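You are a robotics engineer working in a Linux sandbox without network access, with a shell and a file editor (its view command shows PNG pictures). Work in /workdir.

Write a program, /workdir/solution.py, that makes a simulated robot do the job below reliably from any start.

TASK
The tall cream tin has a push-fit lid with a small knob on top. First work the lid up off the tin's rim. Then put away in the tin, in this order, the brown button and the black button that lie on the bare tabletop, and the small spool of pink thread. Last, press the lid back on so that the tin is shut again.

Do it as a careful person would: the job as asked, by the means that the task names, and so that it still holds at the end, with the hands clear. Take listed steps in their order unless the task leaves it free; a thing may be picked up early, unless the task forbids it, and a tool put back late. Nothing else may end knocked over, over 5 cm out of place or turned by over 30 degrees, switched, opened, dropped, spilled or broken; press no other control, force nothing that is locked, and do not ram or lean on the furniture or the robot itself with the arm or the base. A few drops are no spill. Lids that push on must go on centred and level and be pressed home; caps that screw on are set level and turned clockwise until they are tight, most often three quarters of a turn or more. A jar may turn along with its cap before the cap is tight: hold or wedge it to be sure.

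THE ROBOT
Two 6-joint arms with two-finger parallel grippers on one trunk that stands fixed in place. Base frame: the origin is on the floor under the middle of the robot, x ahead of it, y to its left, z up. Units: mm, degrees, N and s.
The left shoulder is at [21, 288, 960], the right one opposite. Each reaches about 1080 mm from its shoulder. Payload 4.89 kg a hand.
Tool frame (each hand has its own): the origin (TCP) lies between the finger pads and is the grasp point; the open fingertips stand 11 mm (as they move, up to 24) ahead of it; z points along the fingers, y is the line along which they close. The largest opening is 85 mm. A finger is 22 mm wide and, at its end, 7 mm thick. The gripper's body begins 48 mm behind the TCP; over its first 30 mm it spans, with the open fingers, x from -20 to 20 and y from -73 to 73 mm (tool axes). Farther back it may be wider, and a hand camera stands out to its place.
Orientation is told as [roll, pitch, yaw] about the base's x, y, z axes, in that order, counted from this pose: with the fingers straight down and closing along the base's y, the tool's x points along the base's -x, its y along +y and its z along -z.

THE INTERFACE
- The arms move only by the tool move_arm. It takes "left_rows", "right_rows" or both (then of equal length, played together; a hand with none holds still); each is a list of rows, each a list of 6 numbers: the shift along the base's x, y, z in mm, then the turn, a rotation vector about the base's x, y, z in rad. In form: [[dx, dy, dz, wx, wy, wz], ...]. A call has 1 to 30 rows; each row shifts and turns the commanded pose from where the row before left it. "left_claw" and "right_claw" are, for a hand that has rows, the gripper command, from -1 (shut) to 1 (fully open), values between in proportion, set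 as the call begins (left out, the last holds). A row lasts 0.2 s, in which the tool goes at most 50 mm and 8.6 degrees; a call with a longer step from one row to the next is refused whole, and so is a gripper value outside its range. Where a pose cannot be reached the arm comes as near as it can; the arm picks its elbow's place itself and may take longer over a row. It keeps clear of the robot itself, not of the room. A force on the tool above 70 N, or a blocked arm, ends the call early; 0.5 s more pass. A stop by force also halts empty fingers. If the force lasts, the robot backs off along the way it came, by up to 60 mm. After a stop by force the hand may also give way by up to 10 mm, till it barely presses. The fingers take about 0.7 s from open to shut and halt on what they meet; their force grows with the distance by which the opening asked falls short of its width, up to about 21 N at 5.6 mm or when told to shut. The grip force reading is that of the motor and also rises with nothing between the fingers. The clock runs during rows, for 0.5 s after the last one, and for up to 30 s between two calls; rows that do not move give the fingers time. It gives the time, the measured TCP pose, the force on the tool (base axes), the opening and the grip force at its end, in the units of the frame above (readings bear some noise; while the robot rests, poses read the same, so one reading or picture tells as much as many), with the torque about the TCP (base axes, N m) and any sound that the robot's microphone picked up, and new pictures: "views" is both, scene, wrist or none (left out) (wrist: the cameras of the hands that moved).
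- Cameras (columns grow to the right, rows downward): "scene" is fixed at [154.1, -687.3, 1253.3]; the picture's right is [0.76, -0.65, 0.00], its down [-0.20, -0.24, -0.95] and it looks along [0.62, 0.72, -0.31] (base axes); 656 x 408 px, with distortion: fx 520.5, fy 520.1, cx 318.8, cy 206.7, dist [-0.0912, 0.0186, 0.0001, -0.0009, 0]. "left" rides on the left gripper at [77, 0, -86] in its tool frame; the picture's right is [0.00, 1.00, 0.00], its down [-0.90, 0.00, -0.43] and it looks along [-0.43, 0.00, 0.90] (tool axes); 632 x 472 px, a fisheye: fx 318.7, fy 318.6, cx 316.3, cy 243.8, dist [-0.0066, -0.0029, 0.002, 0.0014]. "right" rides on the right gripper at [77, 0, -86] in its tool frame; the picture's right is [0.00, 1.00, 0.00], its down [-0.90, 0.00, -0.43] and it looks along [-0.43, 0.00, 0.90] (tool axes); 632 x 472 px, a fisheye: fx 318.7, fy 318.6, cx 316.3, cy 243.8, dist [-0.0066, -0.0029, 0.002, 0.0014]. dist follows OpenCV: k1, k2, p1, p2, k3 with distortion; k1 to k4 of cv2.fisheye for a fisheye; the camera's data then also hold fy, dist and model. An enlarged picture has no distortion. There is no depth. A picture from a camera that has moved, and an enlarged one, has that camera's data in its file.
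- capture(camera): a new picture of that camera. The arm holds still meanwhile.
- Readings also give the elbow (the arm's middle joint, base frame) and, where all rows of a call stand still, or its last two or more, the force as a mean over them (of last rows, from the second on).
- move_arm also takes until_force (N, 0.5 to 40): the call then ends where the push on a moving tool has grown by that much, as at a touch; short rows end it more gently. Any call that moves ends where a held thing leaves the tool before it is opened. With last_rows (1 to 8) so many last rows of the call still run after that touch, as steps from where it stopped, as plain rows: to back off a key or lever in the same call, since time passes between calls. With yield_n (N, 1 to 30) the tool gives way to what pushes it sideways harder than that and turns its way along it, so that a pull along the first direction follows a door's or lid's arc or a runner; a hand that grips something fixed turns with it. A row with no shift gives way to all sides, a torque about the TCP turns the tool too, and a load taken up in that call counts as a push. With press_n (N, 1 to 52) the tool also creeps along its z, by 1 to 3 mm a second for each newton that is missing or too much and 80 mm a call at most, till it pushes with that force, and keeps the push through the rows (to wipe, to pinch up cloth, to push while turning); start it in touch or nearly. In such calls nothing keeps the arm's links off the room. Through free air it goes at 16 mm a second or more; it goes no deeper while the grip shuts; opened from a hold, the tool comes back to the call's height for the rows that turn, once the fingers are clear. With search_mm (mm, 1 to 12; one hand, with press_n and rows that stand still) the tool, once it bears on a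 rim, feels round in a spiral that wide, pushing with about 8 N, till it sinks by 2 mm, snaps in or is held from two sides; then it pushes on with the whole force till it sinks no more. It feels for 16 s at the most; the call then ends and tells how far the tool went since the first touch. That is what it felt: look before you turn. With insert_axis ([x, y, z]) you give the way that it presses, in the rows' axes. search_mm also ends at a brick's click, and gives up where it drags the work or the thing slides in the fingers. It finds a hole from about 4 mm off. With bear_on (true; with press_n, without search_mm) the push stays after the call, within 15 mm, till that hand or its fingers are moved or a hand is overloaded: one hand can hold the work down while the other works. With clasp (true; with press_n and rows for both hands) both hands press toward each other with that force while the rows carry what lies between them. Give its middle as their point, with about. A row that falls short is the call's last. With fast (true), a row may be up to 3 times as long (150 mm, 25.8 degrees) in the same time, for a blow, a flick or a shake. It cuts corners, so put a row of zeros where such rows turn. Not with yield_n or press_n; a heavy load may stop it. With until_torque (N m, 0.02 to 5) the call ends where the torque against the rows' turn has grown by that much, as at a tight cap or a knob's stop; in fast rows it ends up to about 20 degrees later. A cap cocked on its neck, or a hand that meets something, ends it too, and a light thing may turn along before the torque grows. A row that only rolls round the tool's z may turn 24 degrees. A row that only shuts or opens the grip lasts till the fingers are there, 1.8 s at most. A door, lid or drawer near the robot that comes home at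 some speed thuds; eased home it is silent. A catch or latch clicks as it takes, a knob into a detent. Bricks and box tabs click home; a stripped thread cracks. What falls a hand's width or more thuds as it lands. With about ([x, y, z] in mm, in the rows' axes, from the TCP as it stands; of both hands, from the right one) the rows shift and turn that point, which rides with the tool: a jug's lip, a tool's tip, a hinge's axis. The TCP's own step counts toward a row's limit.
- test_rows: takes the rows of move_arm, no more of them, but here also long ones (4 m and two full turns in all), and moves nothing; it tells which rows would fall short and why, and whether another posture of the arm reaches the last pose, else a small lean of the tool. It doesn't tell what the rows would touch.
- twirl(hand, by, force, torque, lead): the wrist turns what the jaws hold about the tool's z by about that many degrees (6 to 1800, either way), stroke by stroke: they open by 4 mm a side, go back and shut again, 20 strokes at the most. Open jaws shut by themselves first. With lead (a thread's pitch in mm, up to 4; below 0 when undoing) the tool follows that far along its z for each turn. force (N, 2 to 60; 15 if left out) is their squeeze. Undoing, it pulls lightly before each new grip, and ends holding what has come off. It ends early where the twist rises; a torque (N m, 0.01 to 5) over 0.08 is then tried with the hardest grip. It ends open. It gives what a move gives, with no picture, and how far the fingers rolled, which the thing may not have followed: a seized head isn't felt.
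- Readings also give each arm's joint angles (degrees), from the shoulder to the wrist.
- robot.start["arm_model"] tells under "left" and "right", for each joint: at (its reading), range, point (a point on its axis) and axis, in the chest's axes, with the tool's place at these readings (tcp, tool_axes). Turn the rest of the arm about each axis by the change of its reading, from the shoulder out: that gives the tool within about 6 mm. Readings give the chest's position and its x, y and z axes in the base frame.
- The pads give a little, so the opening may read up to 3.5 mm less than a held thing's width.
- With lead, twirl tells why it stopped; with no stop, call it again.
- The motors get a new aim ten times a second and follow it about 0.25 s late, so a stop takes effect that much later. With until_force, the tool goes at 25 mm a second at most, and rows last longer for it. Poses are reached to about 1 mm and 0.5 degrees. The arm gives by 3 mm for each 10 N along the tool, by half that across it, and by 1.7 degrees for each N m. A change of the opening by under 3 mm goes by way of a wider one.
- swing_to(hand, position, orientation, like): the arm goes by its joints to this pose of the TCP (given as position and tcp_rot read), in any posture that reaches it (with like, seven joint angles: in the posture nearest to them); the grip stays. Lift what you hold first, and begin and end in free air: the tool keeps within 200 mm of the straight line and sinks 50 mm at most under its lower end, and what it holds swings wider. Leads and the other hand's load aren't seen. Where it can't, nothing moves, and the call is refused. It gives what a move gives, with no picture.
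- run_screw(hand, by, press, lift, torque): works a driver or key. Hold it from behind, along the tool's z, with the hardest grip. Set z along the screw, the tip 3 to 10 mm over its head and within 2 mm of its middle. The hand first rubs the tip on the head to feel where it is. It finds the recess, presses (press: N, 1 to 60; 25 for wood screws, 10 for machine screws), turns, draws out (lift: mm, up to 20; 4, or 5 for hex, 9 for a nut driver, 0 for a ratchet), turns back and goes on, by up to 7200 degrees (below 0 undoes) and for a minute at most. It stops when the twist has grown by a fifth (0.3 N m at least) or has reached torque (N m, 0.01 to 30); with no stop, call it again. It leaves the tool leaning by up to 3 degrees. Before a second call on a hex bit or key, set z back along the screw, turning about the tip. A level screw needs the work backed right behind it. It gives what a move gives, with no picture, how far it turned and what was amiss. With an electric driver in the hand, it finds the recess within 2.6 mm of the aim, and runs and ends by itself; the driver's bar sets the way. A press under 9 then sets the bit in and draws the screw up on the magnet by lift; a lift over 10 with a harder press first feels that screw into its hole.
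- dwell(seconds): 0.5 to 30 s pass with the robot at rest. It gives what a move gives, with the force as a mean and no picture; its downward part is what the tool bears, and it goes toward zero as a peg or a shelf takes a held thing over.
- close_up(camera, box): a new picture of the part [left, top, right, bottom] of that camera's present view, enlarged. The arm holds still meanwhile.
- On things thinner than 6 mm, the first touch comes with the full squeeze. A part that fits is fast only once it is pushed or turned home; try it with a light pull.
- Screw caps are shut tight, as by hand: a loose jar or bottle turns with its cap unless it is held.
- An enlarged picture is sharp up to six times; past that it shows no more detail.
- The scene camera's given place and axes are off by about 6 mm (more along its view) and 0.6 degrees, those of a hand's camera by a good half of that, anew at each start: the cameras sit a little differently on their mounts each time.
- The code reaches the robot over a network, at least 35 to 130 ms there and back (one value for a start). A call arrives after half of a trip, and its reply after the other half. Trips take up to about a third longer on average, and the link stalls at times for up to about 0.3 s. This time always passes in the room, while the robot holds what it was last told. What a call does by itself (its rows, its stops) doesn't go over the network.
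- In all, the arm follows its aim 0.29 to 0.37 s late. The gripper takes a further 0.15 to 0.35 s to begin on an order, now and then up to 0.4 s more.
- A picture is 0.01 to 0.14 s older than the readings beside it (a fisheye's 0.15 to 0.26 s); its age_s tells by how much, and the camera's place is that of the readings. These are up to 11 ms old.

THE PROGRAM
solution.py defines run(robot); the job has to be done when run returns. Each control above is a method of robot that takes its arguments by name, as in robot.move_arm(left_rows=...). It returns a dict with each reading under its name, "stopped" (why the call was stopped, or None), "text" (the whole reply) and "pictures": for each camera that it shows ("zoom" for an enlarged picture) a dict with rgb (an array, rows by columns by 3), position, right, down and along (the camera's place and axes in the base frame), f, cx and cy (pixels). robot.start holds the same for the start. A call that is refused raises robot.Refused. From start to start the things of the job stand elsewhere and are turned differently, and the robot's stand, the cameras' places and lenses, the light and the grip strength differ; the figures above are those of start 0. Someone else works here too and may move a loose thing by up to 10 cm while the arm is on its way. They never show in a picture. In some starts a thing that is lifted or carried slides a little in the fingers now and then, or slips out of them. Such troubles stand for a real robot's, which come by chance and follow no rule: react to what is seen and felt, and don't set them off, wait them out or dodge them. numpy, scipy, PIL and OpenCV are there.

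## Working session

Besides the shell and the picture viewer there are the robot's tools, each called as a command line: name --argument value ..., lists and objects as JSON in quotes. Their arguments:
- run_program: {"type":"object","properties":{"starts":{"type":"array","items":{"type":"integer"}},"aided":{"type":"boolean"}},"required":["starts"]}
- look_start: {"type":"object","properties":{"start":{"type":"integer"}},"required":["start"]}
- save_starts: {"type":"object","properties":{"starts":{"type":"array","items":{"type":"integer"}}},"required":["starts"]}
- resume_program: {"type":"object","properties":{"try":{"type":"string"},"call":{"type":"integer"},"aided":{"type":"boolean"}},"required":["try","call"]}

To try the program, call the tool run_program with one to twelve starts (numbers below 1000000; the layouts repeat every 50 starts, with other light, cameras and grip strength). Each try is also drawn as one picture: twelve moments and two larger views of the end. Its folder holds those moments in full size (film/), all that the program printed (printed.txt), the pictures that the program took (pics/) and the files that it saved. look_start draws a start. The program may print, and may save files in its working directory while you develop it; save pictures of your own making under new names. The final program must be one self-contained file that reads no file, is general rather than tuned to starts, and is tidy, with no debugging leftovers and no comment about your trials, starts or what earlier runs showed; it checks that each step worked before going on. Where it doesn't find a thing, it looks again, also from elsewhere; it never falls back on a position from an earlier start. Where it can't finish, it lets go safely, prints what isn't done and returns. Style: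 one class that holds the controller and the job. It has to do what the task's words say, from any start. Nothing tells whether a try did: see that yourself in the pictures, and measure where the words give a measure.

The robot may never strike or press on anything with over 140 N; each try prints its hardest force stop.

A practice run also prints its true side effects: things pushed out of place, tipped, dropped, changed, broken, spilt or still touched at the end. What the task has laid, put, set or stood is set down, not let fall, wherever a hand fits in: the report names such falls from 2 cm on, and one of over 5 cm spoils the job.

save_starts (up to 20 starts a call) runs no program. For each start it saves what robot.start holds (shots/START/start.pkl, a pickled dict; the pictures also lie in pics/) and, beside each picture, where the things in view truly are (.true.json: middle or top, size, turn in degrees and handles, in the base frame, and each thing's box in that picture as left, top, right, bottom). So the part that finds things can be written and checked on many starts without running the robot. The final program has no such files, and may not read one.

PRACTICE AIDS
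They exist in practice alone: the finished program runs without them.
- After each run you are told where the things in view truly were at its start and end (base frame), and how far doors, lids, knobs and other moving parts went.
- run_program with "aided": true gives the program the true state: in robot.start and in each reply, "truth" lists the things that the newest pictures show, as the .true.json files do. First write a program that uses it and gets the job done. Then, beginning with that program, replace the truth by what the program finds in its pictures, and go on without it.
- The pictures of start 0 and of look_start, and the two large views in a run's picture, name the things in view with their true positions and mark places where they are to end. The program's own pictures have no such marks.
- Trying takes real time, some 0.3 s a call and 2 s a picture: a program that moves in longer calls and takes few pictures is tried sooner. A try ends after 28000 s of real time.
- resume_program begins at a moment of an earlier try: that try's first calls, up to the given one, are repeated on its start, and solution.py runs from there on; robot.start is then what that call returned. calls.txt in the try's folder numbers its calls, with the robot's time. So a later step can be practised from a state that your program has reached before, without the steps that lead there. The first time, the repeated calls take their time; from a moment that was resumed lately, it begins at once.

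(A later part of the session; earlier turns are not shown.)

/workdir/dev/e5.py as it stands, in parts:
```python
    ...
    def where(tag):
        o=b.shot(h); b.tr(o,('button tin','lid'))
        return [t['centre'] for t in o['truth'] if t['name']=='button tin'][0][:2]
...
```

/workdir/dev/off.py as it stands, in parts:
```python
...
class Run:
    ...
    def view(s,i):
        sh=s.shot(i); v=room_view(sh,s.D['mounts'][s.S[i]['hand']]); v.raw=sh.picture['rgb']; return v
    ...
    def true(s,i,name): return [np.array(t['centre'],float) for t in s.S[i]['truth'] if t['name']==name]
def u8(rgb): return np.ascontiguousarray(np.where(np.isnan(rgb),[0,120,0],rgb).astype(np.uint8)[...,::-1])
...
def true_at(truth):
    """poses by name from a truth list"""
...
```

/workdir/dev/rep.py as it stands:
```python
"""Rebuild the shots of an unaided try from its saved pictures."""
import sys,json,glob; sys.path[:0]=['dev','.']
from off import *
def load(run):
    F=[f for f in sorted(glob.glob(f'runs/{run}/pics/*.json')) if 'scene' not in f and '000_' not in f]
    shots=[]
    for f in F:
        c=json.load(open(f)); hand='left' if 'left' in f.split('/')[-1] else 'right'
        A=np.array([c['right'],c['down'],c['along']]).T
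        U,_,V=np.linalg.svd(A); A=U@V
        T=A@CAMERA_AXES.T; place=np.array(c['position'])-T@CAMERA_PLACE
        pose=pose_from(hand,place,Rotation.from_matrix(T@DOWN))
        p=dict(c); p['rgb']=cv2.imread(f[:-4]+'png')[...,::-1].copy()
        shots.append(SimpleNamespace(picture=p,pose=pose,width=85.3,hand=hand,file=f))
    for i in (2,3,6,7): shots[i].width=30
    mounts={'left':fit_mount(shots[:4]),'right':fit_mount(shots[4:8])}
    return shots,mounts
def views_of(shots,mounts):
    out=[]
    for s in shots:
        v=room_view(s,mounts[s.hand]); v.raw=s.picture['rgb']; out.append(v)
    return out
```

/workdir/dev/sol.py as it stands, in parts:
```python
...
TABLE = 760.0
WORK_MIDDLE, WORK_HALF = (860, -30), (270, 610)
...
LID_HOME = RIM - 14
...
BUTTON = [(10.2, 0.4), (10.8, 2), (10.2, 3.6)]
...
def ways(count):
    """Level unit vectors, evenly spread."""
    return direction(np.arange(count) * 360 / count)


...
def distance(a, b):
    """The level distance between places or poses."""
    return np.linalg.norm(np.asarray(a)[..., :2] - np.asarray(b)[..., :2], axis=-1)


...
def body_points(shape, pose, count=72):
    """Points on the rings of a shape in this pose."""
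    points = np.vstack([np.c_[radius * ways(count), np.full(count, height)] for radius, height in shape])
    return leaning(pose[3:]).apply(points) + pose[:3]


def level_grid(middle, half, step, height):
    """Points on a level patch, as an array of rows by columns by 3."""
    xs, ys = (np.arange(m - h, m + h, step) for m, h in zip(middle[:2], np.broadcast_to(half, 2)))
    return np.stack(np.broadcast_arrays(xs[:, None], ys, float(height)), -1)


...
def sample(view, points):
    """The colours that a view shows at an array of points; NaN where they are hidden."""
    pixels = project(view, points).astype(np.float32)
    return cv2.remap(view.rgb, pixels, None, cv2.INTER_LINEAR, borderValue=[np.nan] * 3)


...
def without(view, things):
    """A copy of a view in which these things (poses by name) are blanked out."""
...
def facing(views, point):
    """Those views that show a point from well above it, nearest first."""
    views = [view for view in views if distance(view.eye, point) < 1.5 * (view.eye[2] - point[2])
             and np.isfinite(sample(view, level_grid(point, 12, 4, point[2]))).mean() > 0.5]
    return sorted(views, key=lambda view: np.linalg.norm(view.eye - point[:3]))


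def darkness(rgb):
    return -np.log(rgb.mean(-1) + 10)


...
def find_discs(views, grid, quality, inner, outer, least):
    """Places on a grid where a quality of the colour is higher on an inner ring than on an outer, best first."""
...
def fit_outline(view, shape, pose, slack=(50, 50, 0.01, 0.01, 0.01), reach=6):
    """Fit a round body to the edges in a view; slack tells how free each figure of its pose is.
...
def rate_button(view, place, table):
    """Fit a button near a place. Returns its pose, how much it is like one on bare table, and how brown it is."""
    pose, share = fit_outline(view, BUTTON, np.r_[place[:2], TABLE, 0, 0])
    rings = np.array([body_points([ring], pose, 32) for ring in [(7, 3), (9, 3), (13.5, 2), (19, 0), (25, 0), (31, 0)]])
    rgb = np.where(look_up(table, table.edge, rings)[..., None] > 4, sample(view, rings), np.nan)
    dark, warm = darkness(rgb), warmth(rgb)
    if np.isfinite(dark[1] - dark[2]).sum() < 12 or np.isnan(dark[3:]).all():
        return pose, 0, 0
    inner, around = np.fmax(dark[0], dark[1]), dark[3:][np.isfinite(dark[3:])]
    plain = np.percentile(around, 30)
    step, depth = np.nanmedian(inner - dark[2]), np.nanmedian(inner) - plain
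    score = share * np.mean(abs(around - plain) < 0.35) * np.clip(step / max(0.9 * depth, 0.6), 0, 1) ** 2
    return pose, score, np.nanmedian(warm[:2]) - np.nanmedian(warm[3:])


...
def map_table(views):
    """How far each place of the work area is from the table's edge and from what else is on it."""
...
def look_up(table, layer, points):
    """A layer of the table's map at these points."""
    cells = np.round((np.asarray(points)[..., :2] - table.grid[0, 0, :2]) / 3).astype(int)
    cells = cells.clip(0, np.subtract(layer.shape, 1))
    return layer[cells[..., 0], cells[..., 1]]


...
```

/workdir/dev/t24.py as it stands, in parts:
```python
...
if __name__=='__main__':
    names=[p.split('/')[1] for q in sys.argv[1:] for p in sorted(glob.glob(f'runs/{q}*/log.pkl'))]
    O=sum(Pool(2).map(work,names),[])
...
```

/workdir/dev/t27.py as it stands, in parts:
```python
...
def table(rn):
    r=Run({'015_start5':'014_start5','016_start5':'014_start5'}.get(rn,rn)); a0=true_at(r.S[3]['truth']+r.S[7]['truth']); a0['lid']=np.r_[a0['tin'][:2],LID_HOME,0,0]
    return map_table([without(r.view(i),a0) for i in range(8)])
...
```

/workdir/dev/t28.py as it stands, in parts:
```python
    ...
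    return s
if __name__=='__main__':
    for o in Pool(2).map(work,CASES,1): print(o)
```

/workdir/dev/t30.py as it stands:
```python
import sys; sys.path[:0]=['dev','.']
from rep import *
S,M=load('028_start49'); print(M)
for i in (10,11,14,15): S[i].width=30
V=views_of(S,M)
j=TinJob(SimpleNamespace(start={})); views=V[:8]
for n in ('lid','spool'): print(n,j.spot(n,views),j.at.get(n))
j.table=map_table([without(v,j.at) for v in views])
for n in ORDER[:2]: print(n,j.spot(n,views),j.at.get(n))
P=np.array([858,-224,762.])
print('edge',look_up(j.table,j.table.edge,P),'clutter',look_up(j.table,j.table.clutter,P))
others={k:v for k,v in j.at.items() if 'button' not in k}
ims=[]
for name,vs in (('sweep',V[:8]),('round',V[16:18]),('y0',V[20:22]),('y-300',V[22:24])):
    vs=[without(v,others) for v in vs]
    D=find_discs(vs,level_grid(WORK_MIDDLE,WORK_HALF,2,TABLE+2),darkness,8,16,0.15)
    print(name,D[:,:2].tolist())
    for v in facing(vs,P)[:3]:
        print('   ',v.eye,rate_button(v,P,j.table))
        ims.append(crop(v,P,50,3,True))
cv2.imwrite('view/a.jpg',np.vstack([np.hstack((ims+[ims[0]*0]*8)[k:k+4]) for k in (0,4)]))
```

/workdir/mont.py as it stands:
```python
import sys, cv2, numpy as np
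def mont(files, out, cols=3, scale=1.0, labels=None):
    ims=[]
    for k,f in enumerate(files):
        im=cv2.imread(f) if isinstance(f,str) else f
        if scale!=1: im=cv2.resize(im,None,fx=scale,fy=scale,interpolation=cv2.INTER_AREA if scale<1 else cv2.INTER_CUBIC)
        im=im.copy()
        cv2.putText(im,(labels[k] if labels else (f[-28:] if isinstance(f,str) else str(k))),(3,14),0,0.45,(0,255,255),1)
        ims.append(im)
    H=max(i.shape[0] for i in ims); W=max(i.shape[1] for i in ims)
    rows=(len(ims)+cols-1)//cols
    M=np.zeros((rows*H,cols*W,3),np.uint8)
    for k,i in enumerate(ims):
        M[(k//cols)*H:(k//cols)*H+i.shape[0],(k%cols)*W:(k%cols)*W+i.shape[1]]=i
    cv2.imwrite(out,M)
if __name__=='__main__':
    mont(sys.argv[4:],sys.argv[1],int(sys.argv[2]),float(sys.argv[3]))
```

```bash
cd /workdir && cat > dev/t31.py <<'EOF'
"""Collect button candidates, with their ring samples and labels, from all saved tries."""
import sys; sys.path[:0]=['dev','.']
from rep import *
from multiprocessing import Pool
RINGS=[(7,3),(9,3),(13.5,2),(16,0),(19,0),(22,0),(25,0),(28,0),(31,0)]
def cands(W,table,B,tag,middle=WORK_MIDDLE,half=WORK_HALF):
    out=[]
    for place in find_discs(W, level_grid(middle, half, 2, TABLE + 2), darkness, 8, 16, 0.15):
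        R=[]
        for v in facing(W,place)[:3]:
            pose,share=fit_outline(v,BUTTON,np.r_[place[:2],TABLE,0,0])
            rings=np.array([body_points([r],pose,32) for r in RINGS])
            rgb=np.where(look_up(table,table.edge,rings)[...,None]>4,sample(v,rings),np.nan)
            R.append(dict(pose=pose,share=share,rgb=rgb,old=rate_button(v,place,table)[1:],im=u8(sample(v,level_grid(pose,40,1,TABLE+2)))[:80,:80],dist=np.linalg.norm(v.eye-place)))
        if R: out.append(dict(tag=tag,place=place,R=R,true=bool(len(B)) and distance(B,place).min()<8,z=B[np.argmin(distance(B,place))][2] if len(B) else 0,clutter=look_up(table,table.clutter,place),edge=look_up(table,table.edge,place)))
    return out
def work(name):
    try:
        out=[]
        if name[:3] in ('027','028'):
            S,M=load(name); s=name.split('start')[1]; truth=[]
            for c in ('scene','left','right'): truth+=json.load(open(f'shots/{s}/pics/000_{c}.true.json'))['things']
            if s=='49':
                for i in (10,11,14,15): S[i].width=30
            V=views_of(S if s=='49' else S[:8],M); r=None
        else:
            r=Run(name); V=[r.view(i) for i in range(8)]; truth=r.D['truth']
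        a0=true_at(truth); a0['lid']=np.r_[a0['tin'][:2],LID_HOME,0,0]
        W=[without(v,a0) for v in V]; table=map_table(W[:8]); B=np.array([t['centre'] for t in truth if t['name']=='button'])
        out+=cands(W[:8],table,B,(name,'sweep'))
        if r is None:
            for i,w in enumerate(W): out+=cands([w],table,B,(name,i))
        else:
            for i in range(8,len(r.S)):
                e=r.S[i]
                if e['load'] or not e['truth']: continue
                B=np.array([t['centre'] for t in e['truth'] if t['name']=='button'])
                w=without(r.view(i),{k:p for k,p in e['at'].items() if 'button' not in k})
                out+=cands([w],table,B,(name,i),e['pose'][:2],230)
        return out
    except Exception as x:
        print(name,'failed',repr(x)[:100]); return []
if __name__=='__main__':
    names=[p.split('/')[1] for q in ('028','027') for p in sorted(glob.glob(f'runs/{q}*'))]+[p.split('/')[1] for q in ('013','014','017','019','022','025') for p in sorted(glob.glob(f'runs/{q}*/log.pkl'))]
    C=[c for o in Pool(2).imap(work,names) for c in o]
    pickle.dump(C,open('dev/cands.pkl','wb')); print(len(C),sum(c['true'] for c in C))
EOF
time python3 dev/t31.py
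```

```text
8663 1200
real	5m33.279s
user	10m30.324s
sys	0m10.052s
```

```bash
cd /workdir && cat > dev/t32.py <<'EOF'
import sys; sys.path[:0]=['dev','.']
from off import *
C=pickle.load(open('dev/cands.pkl','rb'))
C=[c for c in C if not (c['true'] and c['z']>764)]
def parts(r):
    rgb=r['rgb'][[0,1,2,4,6,8]]; dark=darkness(rgb)
    if np.isfinite(dark[1]-dark[2]).sum()<12 or np.isnan(dark[3:]).all(): return None
    inner,around=np.fmax(dark[0],dark[1]),dark[3:][np.isfinite(dark[3:])]
    plain=np.percentile(around,30); step,depth=np.nanmedian(inner-dark[2]),np.nanmedian(inner)-plain
    return r['share'],np.mean(abs(around-plain)<.35),np.clip(step/max(.9*depth,.6),0,1)**2,step,depth
if __name__=='__main__':
    for c in C:
        if c['true'] and c['tag']==('028_start49','sweep'):
            for r in c['R']: print(c['place'],np.array(parts(r)))
    sc=np.array([np.median([r['old'][0] for r in c['R']]) for c in C]); T=np.array([c['true'] for c in C]); SW=np.array([c['tag'][1]=='sweep' for c in C])
    print('sweep true low',np.sort(sc[T&SW])[:12],'false high',np.sort(sc[~T&SW])[::-1][:12])
    print('single true low',np.sort(sc[T&~SW])[:60],'false high',np.sort(sc[~T&~SW])[::-1][:30])
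EOF
python3 dev/t32.py
```

```text
[ 856. -224.  762.] [1.   0.53 0.68 1.39 1.87]
[ 856. -224.  762.] [0.94 0.54 0.57 1.14 1.67]
[ 856. -224.  762.] [1.   0.5  0.62 1.24 1.74]
[898.  86. 762.] [1.   1.   1.   0.79 0.8 ]
[898.  86. 762.] [1.   1.   1.   0.91 0.92]
[898.  86. 762.] [1.   1.   1.   1.14 1.18]
sweep true low [0.31 0.68 0.77 0.81 0.82 0.85 0.87 0.87 0.88 0.88 0.88 0.88] false high [0.58 0.47 0.41 0.38 0.37 0.33 0.31 0.31 0.3  0.3  0.3  0.3 ]
single true low [0.01 0.11 0.22 0.24 0.26 0.27 0.29 0.29 0.29 0.3  0.31 0.31 0.32 0.33 0.34 0.36 0.38 0.45 0.45 0.47 0.48 0.49 0.5  0.5  0.5  0.54 0.54 0.55 0.57 0.57 0.58 0.61 0.61 0.62 0.64 0.64 0.65 0.65 0.65
 0.68 0.68 0.68 0.68 0.69 0.69 0.69 0.69 0.69 0.7  0.7  0.7  0.7  0.71 0.71 0.71 0.71 0.71 0.71 0.71 0.72] false high [0.94 0.94 0.74 0.57 0.56 0.54 0.5  0.49 0.48 0.47 0.47 0.47 0.46 0.46 0.44 0.44 0.44 0.43 0.43 0.43 0.42 0.42 0.42 0.42 0.4  0.39 0.39 0.38 0.38 0.38]
```

```bash
cd /workdir && cat > dev/t33.py <<'EOF'
from t32 import *
T=np.array([c['true'] for c in C]); SW=np.array([c['tag'][1]=='sweep' for c in C])
def sheet(sc,out):
    def tile(i):
        c=C[i]; im=np.zeros((80,80,3),'u1'); a=c['R'][0]['im']; im[:a.shape[0],:a.shape[1]]=a
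        im=cv2.resize(im,(128,128),interpolation=cv2.INTER_CUBIC)
        cv2.putText(im,f"{sc[i]:.2f} {c['tag'][0][:3]}_{c['tag'][0][9:]}",(1,11),0,.42,(0,0,255),1); cv2.putText(im,f"{c['tag'][1]} c{c['clutter']:.0f} e{c['edge']:.0f}",(1,124),0,.42,(0,0,255),1); return im
    lo=[i for i in np.argsort(sc) if T[i]][:30]; hi=[i for i in np.argsort(-sc) if not T[i]][:30]
    L=[tile(i) for i in lo+hi]
    cv2.imwrite(out,np.vstack([np.hstack(L[k:k+10]) for k in range(0,60,10)]))
def report(name,f):
    sc=np.array([np.median([f(r) for r in c['R']]) for c in C])
    print(name); print('  sweep true low',np.sort(sc[T&SW])[:6],'false high',np.sort(sc[~T&SW])[::-1][:6])
    print('  single true low',np.sort(sc[T&~SW])[:34:2],'\n  false high',np.sort(sc[~T&~SW])[::-1][:16])
    for th in (.55,.62,.7): print('   th',th,'missed',(sc[T]<th).sum(),'false',(sc[~T]>th).sum(),end=';')
    print()
    return sc
if __name__=='__main__':
    sheet(report('old',lambda r:r['old'][0]),'view/a.jpg')
EOF
cd dev && cd .. && PYTHONPATH=dev python3 dev/t33.py
```

```text
Traceback (most recent call last):
  File "/workdir/dev/t33.py", line 1, in <module>
    from t32 import *
  File "/workdir/dev/t32.py", line 2, in <module>
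    from off import *
  File "/workdir/dev/off.py", line 3, in <module>
    import sol
  File "/workdir/dev/sol.py", line 8, in <module>
    import cv2
ModuleNotFoundError: No module named 'cv2'
```

View /workdir/view/a.jpg

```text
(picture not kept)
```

```bash
cd /workdir && python3 dev/t33.py
```

```text
old
  sweep true low [0.31 0.68 0.77 0.81 0.82 0.85] false high [0.58 0.47 0.41 0.38 0.37 0.33]
  single true low [0.01 0.22 0.26 0.29 0.29 0.31 0.32 0.34 0.38 0.45 0.48 0.5  0.5  0.54 0.57 0.58 0.61] 
  false high [0.94 0.94 0.74 0.57 0.56 0.54 0.5  0.49 0.48 0.47 0.47 0.47 0.46 0.46 0.44 0.44]
   th 0.55 missed 29 false 6;   th 0.62 missed 34 false 3;   th 0.7 missed 53 false 3;
```

View /workdir/view/a.jpg

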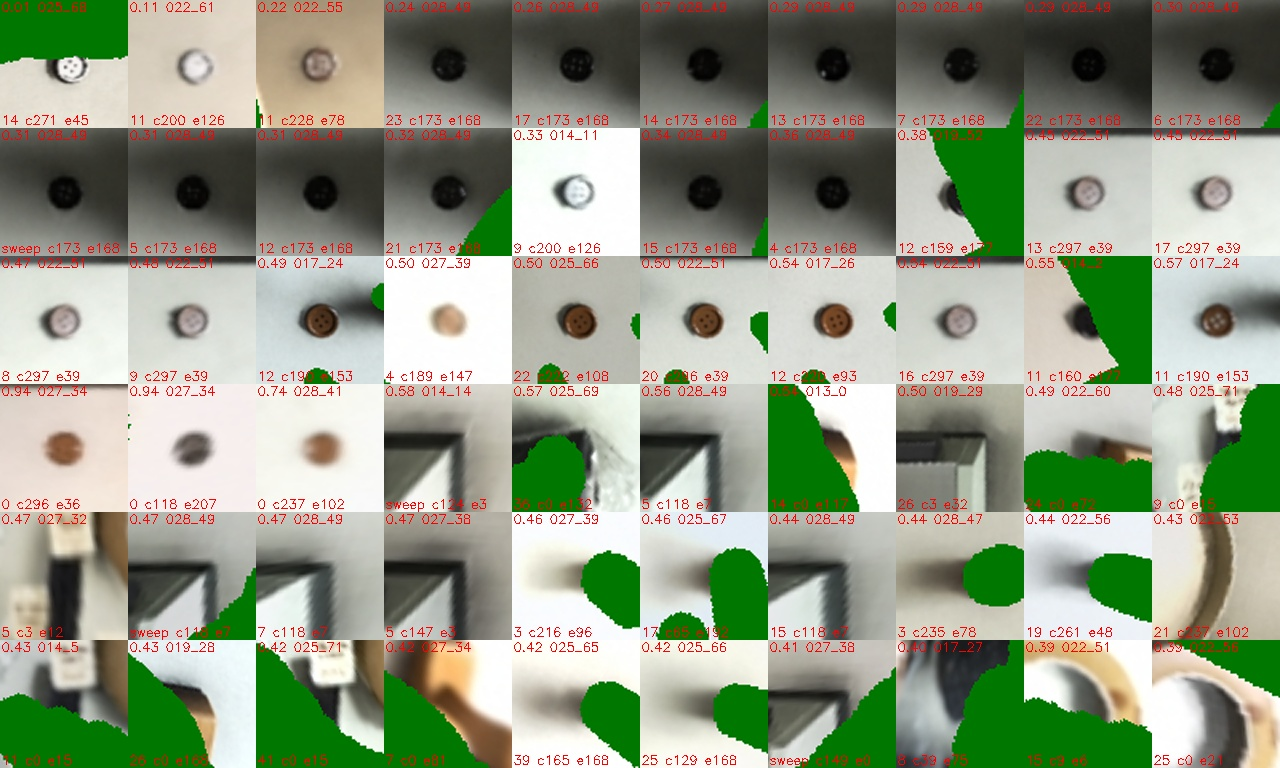

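```bash
cd /workdir && cat > dev/t34.py <<'EOF'
from t33 import *
import t33
for i,c in enumerate(C):
    if c['tag'] in (('027_start34',0),('028_start41',0)) and np.median([r['old'][0] for r in c['R']])>.7: T[i]=True
def base(r):
    rgb=r['rgb'][[0,1,2,4,6,8]]; dark=darkness(rgb)
    if np.isfinite(dark[1]-dark[2]).sum()<12 or np.isnan(dark[3:]).all(): return None
    return dark
def ray(tol,k=.9,floor=.6,ring=3,both=True):
    def f(r):
        dark=base(r)
        if dark is None: return 0
        inner=np.fmax(dark[0],dark[1]); around=dark[3:]
        jumps=np.r_[np.diff(around,axis=0).ravel(),np.diff(around,axis=1).ravel()] if both else np.diff(dark[2:],axis=0).ravel()
        jumps=abs(jumps[np.isfinite(jumps)])
        if not len(jumps): return 0
        step=np.nanmedian(inner-dark[2]); depth=np.nanmedian(inner)-np.nanmedian(dark[ring] if ring else around)
        return np.nan_to_num(r['share']*np.mean(jumps<tol)*np.clip(step/max(k*depth,floor),0,1)**2)
    return f
XY=np.vstack([rad*ways(32) for rad in (19,25,31)])/30
def quad(tol,deg=2,k=.9,floor=.6):
    A=np.c_[np.ones(96),XY,XY**2,XY.prod(1)][:,:3 if deg==1 else 6]
    def f(r):
        dark=base(r)
        if dark is None: return 0
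        inner=np.fmax(dark[0],dark[1]); around=dark[3:].ravel(); ok=np.isfinite(around)
        res=around[ok]-A[ok]@np.linalg.lstsq(A[ok],around[ok],rcond=None)[0]
        step=np.nanmedian(inner-dark[2]); depth=np.nanmedian(inner)-np.nanmedian(around)
        return r['share']*np.mean(abs(res)<tol)*np.clip(step/max(k*depth,floor),0,1)**2
    return f
if __name__=='__main__':
    report('old',lambda r:r['old'][0])
    for tol in (.2,.28):
        report(f'ray {tol}',ray(tol,ring=0)); report(f'ray {tol} ring3',ray(tol))
    report('radial',ray(.2,ring=0,both=False))
    for tol in (.15,.25): report(f'quad {tol}',quad(tol))
    report('plane',quad(.35,1))
EOF
python3 dev/t34.py
```

```text
old
  sweep true low [0.31 0.68 0.77 0.81 0.82 0.85] false high [0.58 0.47 0.41 0.38 0.37 0.33]
  single true low [0.01 0.22 0.26 0.29 0.29 0.31 0.32 0.34 0.38 0.45 0.48 0.5  0.5  0.54 0.57 0.58 0.61] 
  false high [0.57 0.56 0.54 0.5  0.49 0.48 0.47 0.47 0.47 0.46 0.46 0.44 0.44 0.44 0.43 0.43]
   th 0.55 missed 29 false 3;   th 0.62 missed 34 false 0;   th 0.7 missed 53 false 0;
ray 0.2
  sweep true low [0.74 0.77 0.84 0.86 0.86 0.87] false high [0.63 0.55 0.48 0.46 0.46 0.46]
  single true low [0.01 0.22 0.39 0.45 0.48 0.5  0.54 0.56 0.57 0.61 0.63 0.65 0.68 0.69 0.69 0.7  0.7 ] 
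  false high [0.75 0.68 0.61 0.61 0.59 0.58 0.57 0.56 0.56 0.55 0.55 0.54 0.54 0.54 0.54 0.53]
   th 0.55 missed 14 false 11;   th 0.62 missed 20 false 3;   th 0.7 missed 31 false 1;
ray 0.2 ring3
  sweep true low [0.74 0.82 0.84 0.86 0.87 0.87] false high [0.68 0.59 0.56 0.54 0.51 0.48]
  single true low [0.01 0.22 0.39 0.45 0.48 0.5  0.54 0.56 0.59 0.61 0.64 0.68 0.69 0.69 0.7  0.71 0.71] 
  false high [0.7  0.68 0.62 0.61 0.6  0.59 0.59 0.59 0.59 0.59 0.58 0.58 0.57 0.56 0.56 0.56]
   th 0.55 missed 14 false 22;   th 0.62 missed 20 false 3;   th 0.7 missed 29 false 1;
ray 0.28
  sweep true low [0.76 0.8  0.84 0.86 0.86 0.88] false high [0.65 0.56 0.55 0.55 0.51 0.5 ]
  single true low [0.01 0.22 0.39 0.45 0.48 0.5  0.54 0.56 0.59 0.61 0.63 0.68 0.68 0.69 0.7  0.7  0.71] 
  false high [0.8  0.73 0.69 0.68 0.64 0.63 0.61 0.61 0.6  0.6  0.59 0.59 0.59 0.59 0.59 0.58]
   th 0.55 missed 14 false 29;   th 0.62 missed 20 false 7;   th 0.7 missed 30 false 2;
ray 0.28 ring3
  sweep true low [0.76 0.84 0.86 0.86 0.88 0.88] false high [0.7  0.61 0.59 0.57 0.54 0.51]
  single true low [0.01 0.22 0.39 0.45 0.48 0.5  0.54 0.56 0.59 0.62 0.64 0.68 0.69 0.7  0.71 0.71 0.72] 
  false high [0.77 0.75 0.68 0.65 0.64 0.64 0.63 0.63 0.63 0.61 0.61 0.61 0.6  0.6  0.6  0.59]
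   th 0.55 missed 14 false 43;   th 0.62 missed 19 false 10;   th 0.7 missed 27 false 2;
radial
  sweep true low [0.7  0.81 0.81 0.82 0.85 0.86] false high [0.55 0.55 0.47 0.43 0.42 0.41]
  single true low [0.01 0.22 0.32 0.41 0.44 0.49 0.5  0.51 0.54 0.54 0.58 0.6  0.61 0.63 0.64 0.65 0.66] 
  false high [0.75 0.66 0.59 0.58 0.57 0.56 0.56 0.55 0.55 0.55 0.55 0.54 0.54 0.54 0.54 0.52]
   th 0.55 missed 19 false 8;   th 0.62 missed 25 false 2;   th 0.7 missed 46 false 1;
quad 0.15
  sweep true low [0.62 0.62 0.67 0.72 0.75 0.77] false high [0.64 0.54 0.47 0.47 0.4  0.38]
  single true low [0.01 0.22 0.39 0.45 0.47 0.49 0.5  0.51 0.54 0.55 0.56 0.58 0.59 0.59 0.61 0.62 0.63] 
  false high [0.67 0.59 0.59 0.54 0.54 0.54 0.52 0.51 0.48 0.48 0.48 0.47 0.46 0.46 0.46 0.45]
   th 0.55 missed 19 false 4;   th 0.62 missed 32 false 2;   th 0.7 missed 57 false 0;
quad 0.25
  sweep true low [0.74 0.79 0.83 0.84 0.85 0.85] false high [0.66 0.58 0.48 0.47 0.43 0.42]
  single true low [0.01 0.22 0.39 0.45 0.48 0.5  0.54 0.54 0.57 0.61 0.62 0.65 0.68 0.68 0.68 0.69 0.7 ] 
  false high [0.76 0.71 0.67 0.67 0.66 0.63 0.61 0.6  0.58 0.58 0.55 0.54 0.54 0.53 0.53 0.53]
   th 0.55 missed 15 false 13;   th 0.62 missed 20 false 7;   th 0.7 missed 33 false 2;
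plane
  sweep true low [0.76 0.81 0.86 0.88 0.88 0.88] false high [0.66 0.56 0.48 0.47 0.44 0.43]
  single true low [0.01 0.22 0.39 0.45 0.48 0.5  0.54 0.56 0.57 0.61 0.63 0.65 0.68 0.69 0.7  0.7  0.71] 
  false high [0.75 0.75 0.73 0.7  0.63 0.62 0.62 0.61 0.6  0.6  0.58 0.56 0.55 0.54 0.54 0.54]
   th 0.55 missed 14 false 15;   th 0.62 missed 20 false 6;   th 0.7 missed 29 false 4;
```

```bash
cd /workdir && cat > dev/t35.py <<'EOF'
from t34 import *
def ray2(tol,frac=.5,sup=0,power=1):
    def f(r):
        dark=base(r)
        if dark is None: return 0
        inner=np.fmax(dark[0],dark[1]); around=dark[3:]
        jumps=np.r_[np.diff(around,axis=0).ravel(),np.diff(around,axis=1).ravel()]
        jumps=abs(jumps[np.isfinite(jumps)])
        if not len(jumps): return 0
        step=np.nanmedian(inner-dark[2]); depth=np.nanmedian(inner)-np.nanmedian(around)
        d=inner-dark[3]; n=np.isfinite(d).sum()
        allround=(d>frac*step).sum()/max(n,sup,1) if frac else 1
        return np.nan_to_num(r['share']*np.mean(jumps<tol)**power*allround*np.clip(step/max(.9*depth,.6),0,1)**2)
    return f
if __name__=='__main__':
    report('a',ray2(.2,.5)); report('b',ray2(.2,.3)); sc=report('c',ray2(.2,.3,20)); report('d',ray2(.2,.3,24)); report('e',ray2(.25,0,0,2))
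    sheet(sc,'view/a.jpg')
EOF
python3 dev/t35.py
```

```text
a
  sweep true low [0.74 0.77 0.8  0.86 0.86 0.87] false high [0.63 0.49 0.46 0.45 0.4  0.39]
  single true low [0.01 0.21 0.37 0.4  0.44 0.45 0.47 0.49 0.5  0.53 0.54 0.56 0.59 0.62 0.62 0.69 0.69] 
  false high [0.61 0.59 0.55 0.54 0.53 0.51 0.5  0.49 0.48 0.48 0.48 0.47 0.46 0.46 0.46 0.46]
   th 0.55 missed 22 false 4;   th 0.62 missed 28 false 1;   th 0.7 missed 35 false 0;
b
  sweep true low [0.74 0.77 0.84 0.86 0.86 0.87] false high [0.63 0.49 0.46 0.45 0.43 0.42]
  single true low [0.01 0.21 0.39 0.45 0.46 0.48 0.49 0.5  0.51 0.54 0.56 0.57 0.59 0.62 0.68 0.69 0.69] 
  false high [0.61 0.59 0.55 0.54 0.53 0.52 0.52 0.51 0.51 0.51 0.5  0.5  0.5  0.49 0.49 0.49]
   th 0.55 missed 20 false 4;   th 0.62 missed 27 false 1;   th 0.7 missed 35 false 0;
c
  sweep true low [0.7  0.73 0.77 0.79 0.8  0.83] false high [0.47 0.42 0.41 0.39 0.37 0.37]
  single true low [0.01 0.21 0.33 0.45 0.46 0.48 0.49 0.5  0.5  0.52 0.54 0.56 0.57 0.61 0.63 0.66 0.68] 
  false high [0.55 0.54 0.52 0.52 0.52 0.5  0.49 0.48 0.48 0.48 0.48 0.47 0.47 0.46 0.46 0.46]
   th 0.55 missed 21 false 1;   th 0.62 missed 28 false 0;   th 0.7 missed 42 false 0;
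d
  sweep true low [0.58 0.61 0.66 0.67 0.69 0.77] false high [0.4  0.39 0.37 0.36 0.34 0.33]
  single true low [0.   0.19 0.33 0.42 0.45 0.47 0.47 0.49 0.49 0.5  0.52 0.54 0.55 0.56 0.57 0.57 0.58] 
  false high [0.5  0.49 0.48 0.47 0.47 0.46 0.46 0.46 0.45 0.44 0.43 0.43 0.43 0.42 0.42 0.42]
   th 0.55 missed 25 false 0;   th 0.62 missed 41 false 0;   th 0.7 missed 65 false 0;
e
  sweep true low [0.63 0.71 0.78 0.82 0.82 0.83] false high [0.64 0.52 0.46 0.44 0.43 0.4 ]
  single true low [0.01 0.22 0.39 0.45 0.48 0.5  0.54 0.54 0.57 0.59 0.61 0.62 0.63 0.64 0.65 0.67 0.68] 
  false high [0.71 0.58 0.58 0.57 0.55 0.54 0.53 0.53 0.52 0.52 0.5  0.49 0.49 0.48 0.48 0.48]
   th 0.55 missed 15 false 5;   th 0.62 missed 22 false 2;   th 0.7 missed 42 false 1;
```

View /workdir/view/a.jpg

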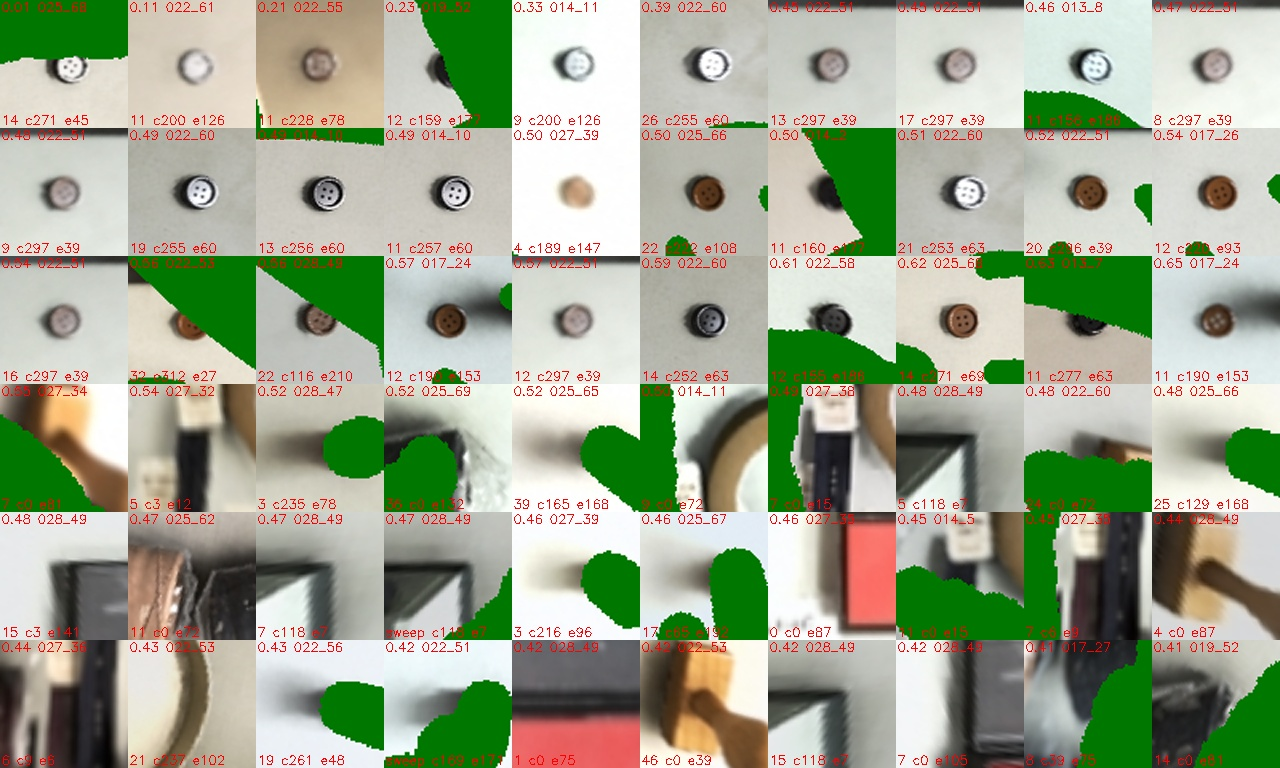

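```bash
cd /workdir && cat > dev/t36.py <<'EOF'
from t34 import *
def ray3(tol,sup,ring):
    def f(r):
        dark=base(r)
        if dark is None: return 0
        inner=np.fmax(dark[0],dark[1]); around=dark[3:]
        jumps=np.r_[np.diff(around,axis=0).ravel(),np.diff(around,axis=1).ravel()]
        jumps=abs(jumps[np.isfinite(jumps)])
        if not len(jumps): return 0
        step=np.nanmedian(inner-dark[2]); depth=np.nanmedian(inner)-np.nanmedian(around)
        return np.nan_to_num(r['share']*np.mean(jumps<tol)*min(np.isfinite(dark[ring]).sum()/sup,1)*np.clip(step/max(.9*depth,.6),0,1)**2)
    return f
if __name__=='__main__':
    for a in ((.2,20,3),(.2,22,2),(.2,25,2),(.17,20,3)):
        sc=report(str(a),ray3(*a))
        print('   49:',np.sort([s for s,c,t in zip(sc,C,T) if t and c['tag'][0]=='028_start49' and c['place'][1]<0]))
        print('   ',[(C[i]['tag'][0],int(C[i]['edge'])) for i in np.argsort(sc) if T[i] and SW[i]][:5])
EOF
python3 dev/t36.py
```

```text
(0.2, 20, 3)
  sweep true low [0.7  0.73 0.77 0.79 0.8  0.83] false high [0.52 0.5  0.42 0.42 0.42 0.42]
  single true low [0.01 0.22 0.33 0.45 0.48 0.5  0.52 0.54 0.56 0.57 0.62 0.63 0.65 0.67 0.68 0.69 0.69] 
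  false high [0.72 0.68 0.61 0.58 0.58 0.56 0.56 0.55 0.54 0.54 0.54 0.53 0.53 0.53 0.52 0.52]
   th 0.55 missed 15 false 8;   th 0.62 missed 21 false 2;   th 0.7 missed 38 false 1;
   49: [0.77 0.81 0.82 0.86 0.89 0.9  0.92 0.92 0.93 0.94 0.94 0.96 0.97]
    [('019_start54', 9), ('019_start50', 9), ('017_start24', 153), ('022_start50', 9), ('014_start4', 12)]
(0.2, 22, 2)
  sweep true low [0.68 0.72 0.74 0.77 0.8  0.84] false high [0.5  0.42 0.42 0.41 0.4  0.39]
  single true low [0.01 0.22 0.33 0.45 0.47 0.5  0.51 0.54 0.54 0.57 0.61 0.62 0.63 0.65 0.66 0.68 0.68] 
  false high [0.68 0.62 0.58 0.56 0.56 0.55 0.54 0.54 0.54 0.53 0.53 0.53 0.52 0.52 0.52 0.52]
   th 0.55 missed 17 false 6;   th 0.62 missed 23 false 1;   th 0.7 missed 37 false 0;
   49: [0.77 0.81 0.82 0.86 0.89 0.9  0.92 0.92 0.93 0.94 0.94 0.96 0.97]
    [('019_start54', 9), ('022_start50', 9), ('019_start50', 9), ('017_start24', 153), ('014_start4', 12)]
(0.2, 25, 2)
  sweep true low [0.6  0.63 0.65 0.71 0.73 0.77] false high [0.44 0.42 0.42 0.37 0.36 0.35]
  single true low [0.01 0.22 0.33 0.45 0.45 0.48 0.5  0.5  0.53 0.54 0.56 0.57 0.58 0.62 0.62 0.63 0.64] 
  false high [0.6  0.58 0.56 0.56 0.55 0.54 0.54 0.54 0.53 0.53 0.53 0.52 0.52 0.52 0.5  0.5 ]
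   th 0.55 missed 19 false 5;   th 0.62 missed 30 false 0;   th 0.7 missed 50 false 0;
   49: [0.77 0.81 0.82 0.86 0.89 0.9  0.92 0.92 0.93 0.94 0.94 0.96 0.97]
    [('019_start54', 9), ('022_start50', 9), ('019_start50', 9), ('014_start4', 12), ('013_start0', 9)]
(0.17, 20, 3)
  sweep true low [0.7  0.73 0.76 0.79 0.8  0.83] false high [0.52 0.5  0.42 0.41 0.4  0.4 ]
  single true low [0.01 0.22 0.33 0.45 0.48 0.5  0.52 0.54 0.56 0.57 0.62 0.63 0.64 0.66 0.68 0.68 0.69] 
  false high [0.68 0.66 0.61 0.57 0.56 0.54 0.53 0.53 0.53 0.53 0.52 0.52 0.52 0.51 0.51 0.5 ]
   th 0.55 missed 16 false 5;   th 0.62 missed 21 false 2;   th 0.7 missed 38 false 0;
   49: [0.74 0.78 0.78 0.85 0.87 0.87 0.87 0.87 0.89 0.92 0.92 0.94 0.95]
    [('019_start54', 9), ('019_start50', 9), ('017_start24', 153), ('022_start50', 9), ('014_start4', 12)]
```

```bash
cd /workdir && cat > dev/t37.py <<'EOF'
from t34 import *
def ray4(kind,n=24):
    def f(r):
        dark=base(r)
        if dark is None: return 0
        inner,around=np.fmax(dark[0],dark[1]),dark[3:][np.isfinite(dark[3:])]
        step=np.nanmedian(inner-dark[2]); depth=np.nanmedian(inner)-np.median(around)
        even=np.mean(abs(around-np.percentile(around,30))<.35)
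        if kind==0: smooth=np.sum(np.ptp(dark[2:],axis=0)<.7)/32
        if kind==1: smooth=np.sum(abs(np.diff(dark[3:],axis=0)).max(0)<.2)/32
        if kind==2: smooth=min(np.sum((abs(np.diff(dark[3:],axis=0)).max(0)<.25)&(inner-dark[3]>.5*step))/n,1)
        if kind==3: smooth=np.sum((abs(np.diff(dark[3:],axis=0))<.25)&(inner-dark[3]>.5*step))/64
        return np.nan_to_num(r['share']*max(even,smooth)*np.clip(step/max(.9*depth,.6),0,1)**2)
    return f
if __name__=='__main__':
    print([(c['tag'][0],c['place'][:2].tolist()) for c,t,s in zip(C,T,SW) if t and s and c['edge']<20])
    for a in ((0,),(1,),(2,28),(2,32),(3,)):
        sc=report(str(a),ray4(*a))
        print('   49:',np.sort([s for s,c,t in zip(sc,C,T) if t and c['tag'][0]=='028_start49' and c['place'][1]<0]))
        print('   ',[(C[i]['tag'][0],int(C[i]['edge'])) for i in np.argsort(sc) if T[i] and SW[i]][:5])
EOF
python3 dev/t37.py
```

```text
[('027_start31', [706.0, -142.0]), ('027_start36', [658.0, 224.0]), ('013_start0', [698.0, 198.0]), ('014_start4', [652.0, 146.0]), ('017_start22', [702.0, 296.0]), ('017_start25', [706.0, 102.0]), ('017_start27', [656.0, 68.0]), ('019_start50', [698.0, 198.0]), ('019_start54', [650.0, 146.0]), ('022_start50', [698.0, 198.0]), ('025_start66', [758.0, -24.0])]
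(0,)
  sweep true low [0.81 0.82 0.86 0.86 0.87 0.88] false high [0.64 0.52 0.45 0.44 0.44 0.41]
  single true low [0.01 0.22 0.39 0.45 0.48 0.5  0.54 0.56 0.59 0.62 0.63 0.68 0.68 0.69 0.7  0.7  0.71] 
  false high [0.66 0.64 0.6  0.58 0.58 0.58 0.57 0.56 0.55 0.55 0.55 0.55 0.54 0.53 0.52 0.52]
   th 0.55 missed 14 false 13;   th 0.62 missed 19 false 3;   th 0.7 missed 29 false 0;
   49: [0.77 0.78 0.83 0.84 0.89 0.91 0.92 0.93 0.93 0.94 0.96 0.99 1.  ]
    [('019_start54', 9), ('017_start24', 153), ('019_start50', 9), ('022_start53', 153), ('028_start45', 33)]
(1,)
  sweep true low [0.81 0.82 0.84 0.86 0.87 0.87] false high [0.64 0.52 0.45 0.44 0.42 0.41]
  single true low [0.01 0.22 0.39 0.45 0.48 0.5  0.54 0.56 0.59 0.61 0.63 0.67 0.68 0.68 0.7  0.7  0.71] 
  false high [0.64 0.58 0.56 0.56 0.55 0.55 0.55 0.54 0.53 0.52 0.52 0.52 0.52 0.51 0.51 0.51]
   th 0.55 missed 14 false 8;   th 0.62 missed 20 false 2;   th 0.7 missed 30 false 0;
   49: [0.74 0.78 0.79 0.83 0.85 0.86 0.89 0.91 0.93 0.93 0.94 0.96 0.99]
    [('019_start54', 9), ('017_start24', 153), ('022_start53', 153), ('019_start50', 9), ('028_start45', 33)]
(2, 28)
  sweep true low [0.81 0.82 0.86 0.87 0.88 0.88] false high [0.64 0.52 0.45 0.44 0.41 0.4 ]
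  single true low [0.01 0.22 0.39 0.45 0.48 0.5  0.54 0.56 0.59 0.62 0.63 0.68 0.68 0.7  0.7  0.71 0.71] 
  false high [0.64 0.58 0.58 0.57 0.56 0.56 0.56 0.55 0.55 0.54 0.52 0.52 0.52 0.52 0.52 0.51]
   th 0.55 missed 14 false 10;   th 0.62 missed 19 false 2;   th 0.7 missed 28 false 0;
   49: [0.78 0.83 0.84 0.84 0.89 0.91 0.92 0.93 0.93 0.94 0.96 0.99 1.  ]
    [('019_start54', 9), ('017_start24', 153), ('019_start50', 9), ('028_start45', 33), ('017_start19', 87)]
(2, 32)
  sweep true low [0.81 0.82 0.84 0.86 0.87 0.88] false high [0.64 0.52 0.45 0.44 0.41 0.4 ]
  single true low [0.01 0.22 0.39 0.45 0.48 0.5  0.54 0.56 0.59 0.61 0.63 0.67 0.68 0.69 0.7  0.7  0.71] 
  false high [0.64 0.58 0.56 0.55 0.55 0.54 0.52 0.52 0.52 0.52 0.51 0.51 0.51 0.5  0.5  0.5 ]
   th 0.55 missed 14 false 6;   th 0.62 missed 20 false 2;   th 0.7 missed 29 false 0;
   49: [0.74 0.76 0.77 0.84 0.89 0.91 0.92 0.93 0.93 0.94 0.96 0.99 1.  ]
    [('019_start54', 9), ('017_start24', 153), ('022_start53', 153), ('019_start50', 9), ('028_start45', 33)]
(3,)
  sweep true low [0.81 0.82 0.86 0.87 0.88 0.88] false high [0.64 0.52 0.45 0.44 0.41 0.4 ]
  single true low [0.01 0.22 0.39 0.45 0.48 0.5  0.54 0.56 0.59 0.61 0.63 0.67 0.68 0.69 0.7  0.7  0.71] 
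  false high [0.64 0.58 0.56 0.55 0.55 0.54 0.52 0.52 0.52 0.52 0.51 0.51 0.51 0.51 0.51 0.5 ]
   th 0.55 missed 14 false 6;   th 0.62 missed 20 false 2;   th 0.7 missed 29 false 0;
   49: [0.76 0.77 0.83 0.84 0.89 0.91 0.92 0.93 0.93 0.94 0.96 0.99 1.  ]
    [('019_start54', 9), ('017_start24', 153), ('019_start50', 9), ('028_start45', 33), ('017_start19', 87)]
```

```bash
cd /workdir && cat > dev/t38.py <<'EOF'
from t34 import *
def two(kind):
    def f(r):
        dark=base(r)
        if dark is None: return 0
        inner,around=np.fmax(dark[0],dark[1]),dark[3:][np.isfinite(dark[3:])]
        step,plain=np.nanmedian(inner-dark[2]),np.percentile(around,30)
        even=np.mean(abs(around-plain)<.35)
        smooth=np.mean(abs(np.diff(dark[3:],axis=0))<.25) if kind==0 else np.mean((abs(np.diff(dark[3:],axis=0))<.25)&(inner-dark[3]>.5*step)) if kind==1 else np.mean(abs(np.diff(dark[3:],axis=0)).max(0)<.25)
        return r['share']*max(bare*np.clip(step/max(.9*(np.nanmedian(inner)-ground),.6),0,1)**2 for bare,ground in ((even,plain),(smooth,np.median(around))))
    return f
for a in (0,1,2):
    sc=report(str(a),two(a))
    print('   49:',np.sort([s for s,c,t in zip(sc,C,T) if t and c['tag'][0]=='028_start49' and c['place'][1]<0]))
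EOF
python3 dev/t38.py
```

```text
0
  sweep true low [0.81 0.82 0.85 0.87 0.88 0.88] false high [0.58 0.47 0.46 0.45 0.41 0.38]
  single true low [0.01 0.22 0.38 0.45 0.48 0.5  0.54 0.55 0.58 0.61 0.63 0.65 0.66 0.68 0.69 0.69 0.7 ] 
  false high [0.69 0.62 0.62 0.59 0.59 0.59 0.58 0.58 0.57 0.56 0.56 0.56 0.56 0.56 0.55 0.54]
   th 0.55 missed 15 false 16;   th 0.62 missed 19 false 3;   th 0.7 missed 33 false 0;
   49: [0.78 0.83 0.84 0.86 0.89 0.91 0.92 0.93 0.93 0.94 0.96 0.99 1.  ]
1
  sweep true low [0.81 0.82 0.85 0.87 0.88 0.88] false high [0.58 0.47 0.41 0.39 0.38 0.37]
  single true low [0.01 0.22 0.38 0.45 0.48 0.5  0.54 0.55 0.58 0.61 0.62 0.65 0.66 0.68 0.69 0.69 0.7 ] 
  false high [0.57 0.56 0.54 0.51 0.51 0.51 0.5  0.5  0.49 0.48 0.47 0.47 0.47 0.47 0.46 0.46]
   th 0.55 missed 15 false 3;   th 0.62 missed 20 false 0;   th 0.7 missed 33 false 0;
   49: [0.76 0.77 0.83 0.84 0.89 0.91 0.92 0.93 0.93 0.94 0.96 0.99 1.  ]
2
  sweep true low [0.81 0.82 0.83 0.85 0.87 0.88] false high [0.58 0.47 0.43 0.41 0.38 0.37]
  single true low [0.01 0.22 0.38 0.45 0.48 0.5  0.54 0.55 0.58 0.61 0.63 0.65 0.65 0.68 0.69 0.69 0.7 ] 
  false high [0.63 0.6  0.57 0.57 0.56 0.55 0.54 0.53 0.51 0.51 0.51 0.5  0.5  0.49 0.49 0.49]
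   th 0.55 missed 15 false 7;   th 0.62 missed 19 false 1;   th 0.7 missed 34 false 0;
   49: [0.77 0.78 0.83 0.84 0.89 0.91 0.92 0.93 0.93 0.94 0.96 0.99 1.  ]
```

```bash
cd /workdir && cp dev/sol.py dev/sol_v3.py && python3 - <<'EOF'
s=open('dev/sol.py').read()
old='''    """Fit a button near a place. Returns its pose, how much it is like one on bare table, and how brown it is."""
'''
new='''    """Fit a button near a place. Returns its pose, how much it is like one on bare table, and how brown it is.

    Bare table is either evenly lit, or shaded smoothly and still lighter than the button all round.
    """
'''
assert s.count(old)==1; s=s.replace(old,new)
old='''    plain = np.percentile(around, 30)
    step, depth = np.nanmedian(inner - dark[2]), np.nanmedian(inner) - plain
    score = share * np.mean(abs(around - plain) < 0.35) * np.clip(step / max(0.9 * depth, 0.6), 0, 1) ** 2
    return pose, score, np.nanmedian(warm[:2]) - np.nanmedian(warm[3:])
'''
new='''    step, grounds = np.nanmedian(inner - dark[2]), np.percentile(around, [30, 50])
    even = np.mean(abs(around - grounds[0]) < 0.35)
    smooth = np.mean((abs(np.diff(dark[3:], axis=0)) < 0.25) & (inner - dark[3] > step / 2))
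    crisp = np.clip(step / np.maximum(0.9 * (np.nanmedian(inner) - grounds), 0.6), 0, 1) ** 2
    return pose, share * max(crisp * [even, smooth]), np.nanmedian(warm[:2]) - np.nanmedian(warm[3:])
'''
assert s.count(old)==1; s=s.replace(old,new)
open('dev/sol.py','w').write(s)
EOF
cp dev/sol.py solution.py && awk 'length>120' solution.py | wc -l && diff dev/sol_v3.py solution.py; python3 dev/t30.py | head -9
```

```text
0
359c359,362
<     """Fit a button near a place. Returns its pose, how much it is like one on bare table, and how brown it is."""
---
>     """Fit a button near a place. Returns its pose, how much it is like one on bare table, and how brown it is.
> 
>     Bare table is either evenly lit, or shaded smoothly and still lighter than the button all round.
>     """
367,370c370,374
<     plain = np.percentile(around, 30)
<     step, depth = np.nanmedian(inner - dark[2]), np.nanmedian(inner) - plain
<     score = share * np.mean(abs(around - plain) < 0.35) * np.clip(step / max(0.9 * depth, 0.6), 0, 1) ** 2
<     return pose, score, np.nanmedian(warm[:2]) - np.nanmedian(warm[3:])
---
>     step, grounds = np.nanmedian(inner - dark[2]), np.percentile(around, [30, 50])
>     even = np.mean(abs(around - grounds[0]) < 0.35)
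>     smooth = np.mean((abs(np.diff(dark[3:], axis=0)) < 0.25) & (inner - dark[3] > step / 2))
>     crisp = np.clip(step / np.maximum(0.9 * (np.nanmedian(inner) - grounds), 0.6), 0, 1) ** 2
>     return pose, share * max(crisp * [even, smooth]), np.nanmedian(warm[:2]) - np.nanmedian(warm[3:])
{'left': array([ 4.9 ,  3.57, -8.04, -0.4 ]), 'right': array([ 0.36, -0.74, -4.15,  0.03])}
lid True [ 858.59 -113.51  881.      0.     -0.  ]
spool True [812.13  53.37 781.5    0.    -0.  ]
brown button True [897.5   85.12 760.    -0.    -0.  ]
black button True [ 855.59 -224.21  760.      0.      0.  ]
edge 168.0 clutter 173.1184565550421
sweep [[856.0, -224.0], [1116.0, -160.0], [898.0, 86.0], [1018.0, -632.0], [1120.0, -84.0], [988.0, 282.0], [1006.0, 158.0], [808.0, 30.0]]
    [ 734.78 -324.75 1168.56] (array([ 856.14, -224.21,  760.  ,    0.  ,    0.  ]), np.float64(0.9426257986771253), np.float32(0.003849335))
    [ 733.36 -111.95 1166.76] (array([ 855.59, -225.39,  760.  ,    0.  ,    0.  ]), np.float64(0.7602504039968979), np.float32(0.026025854))
```

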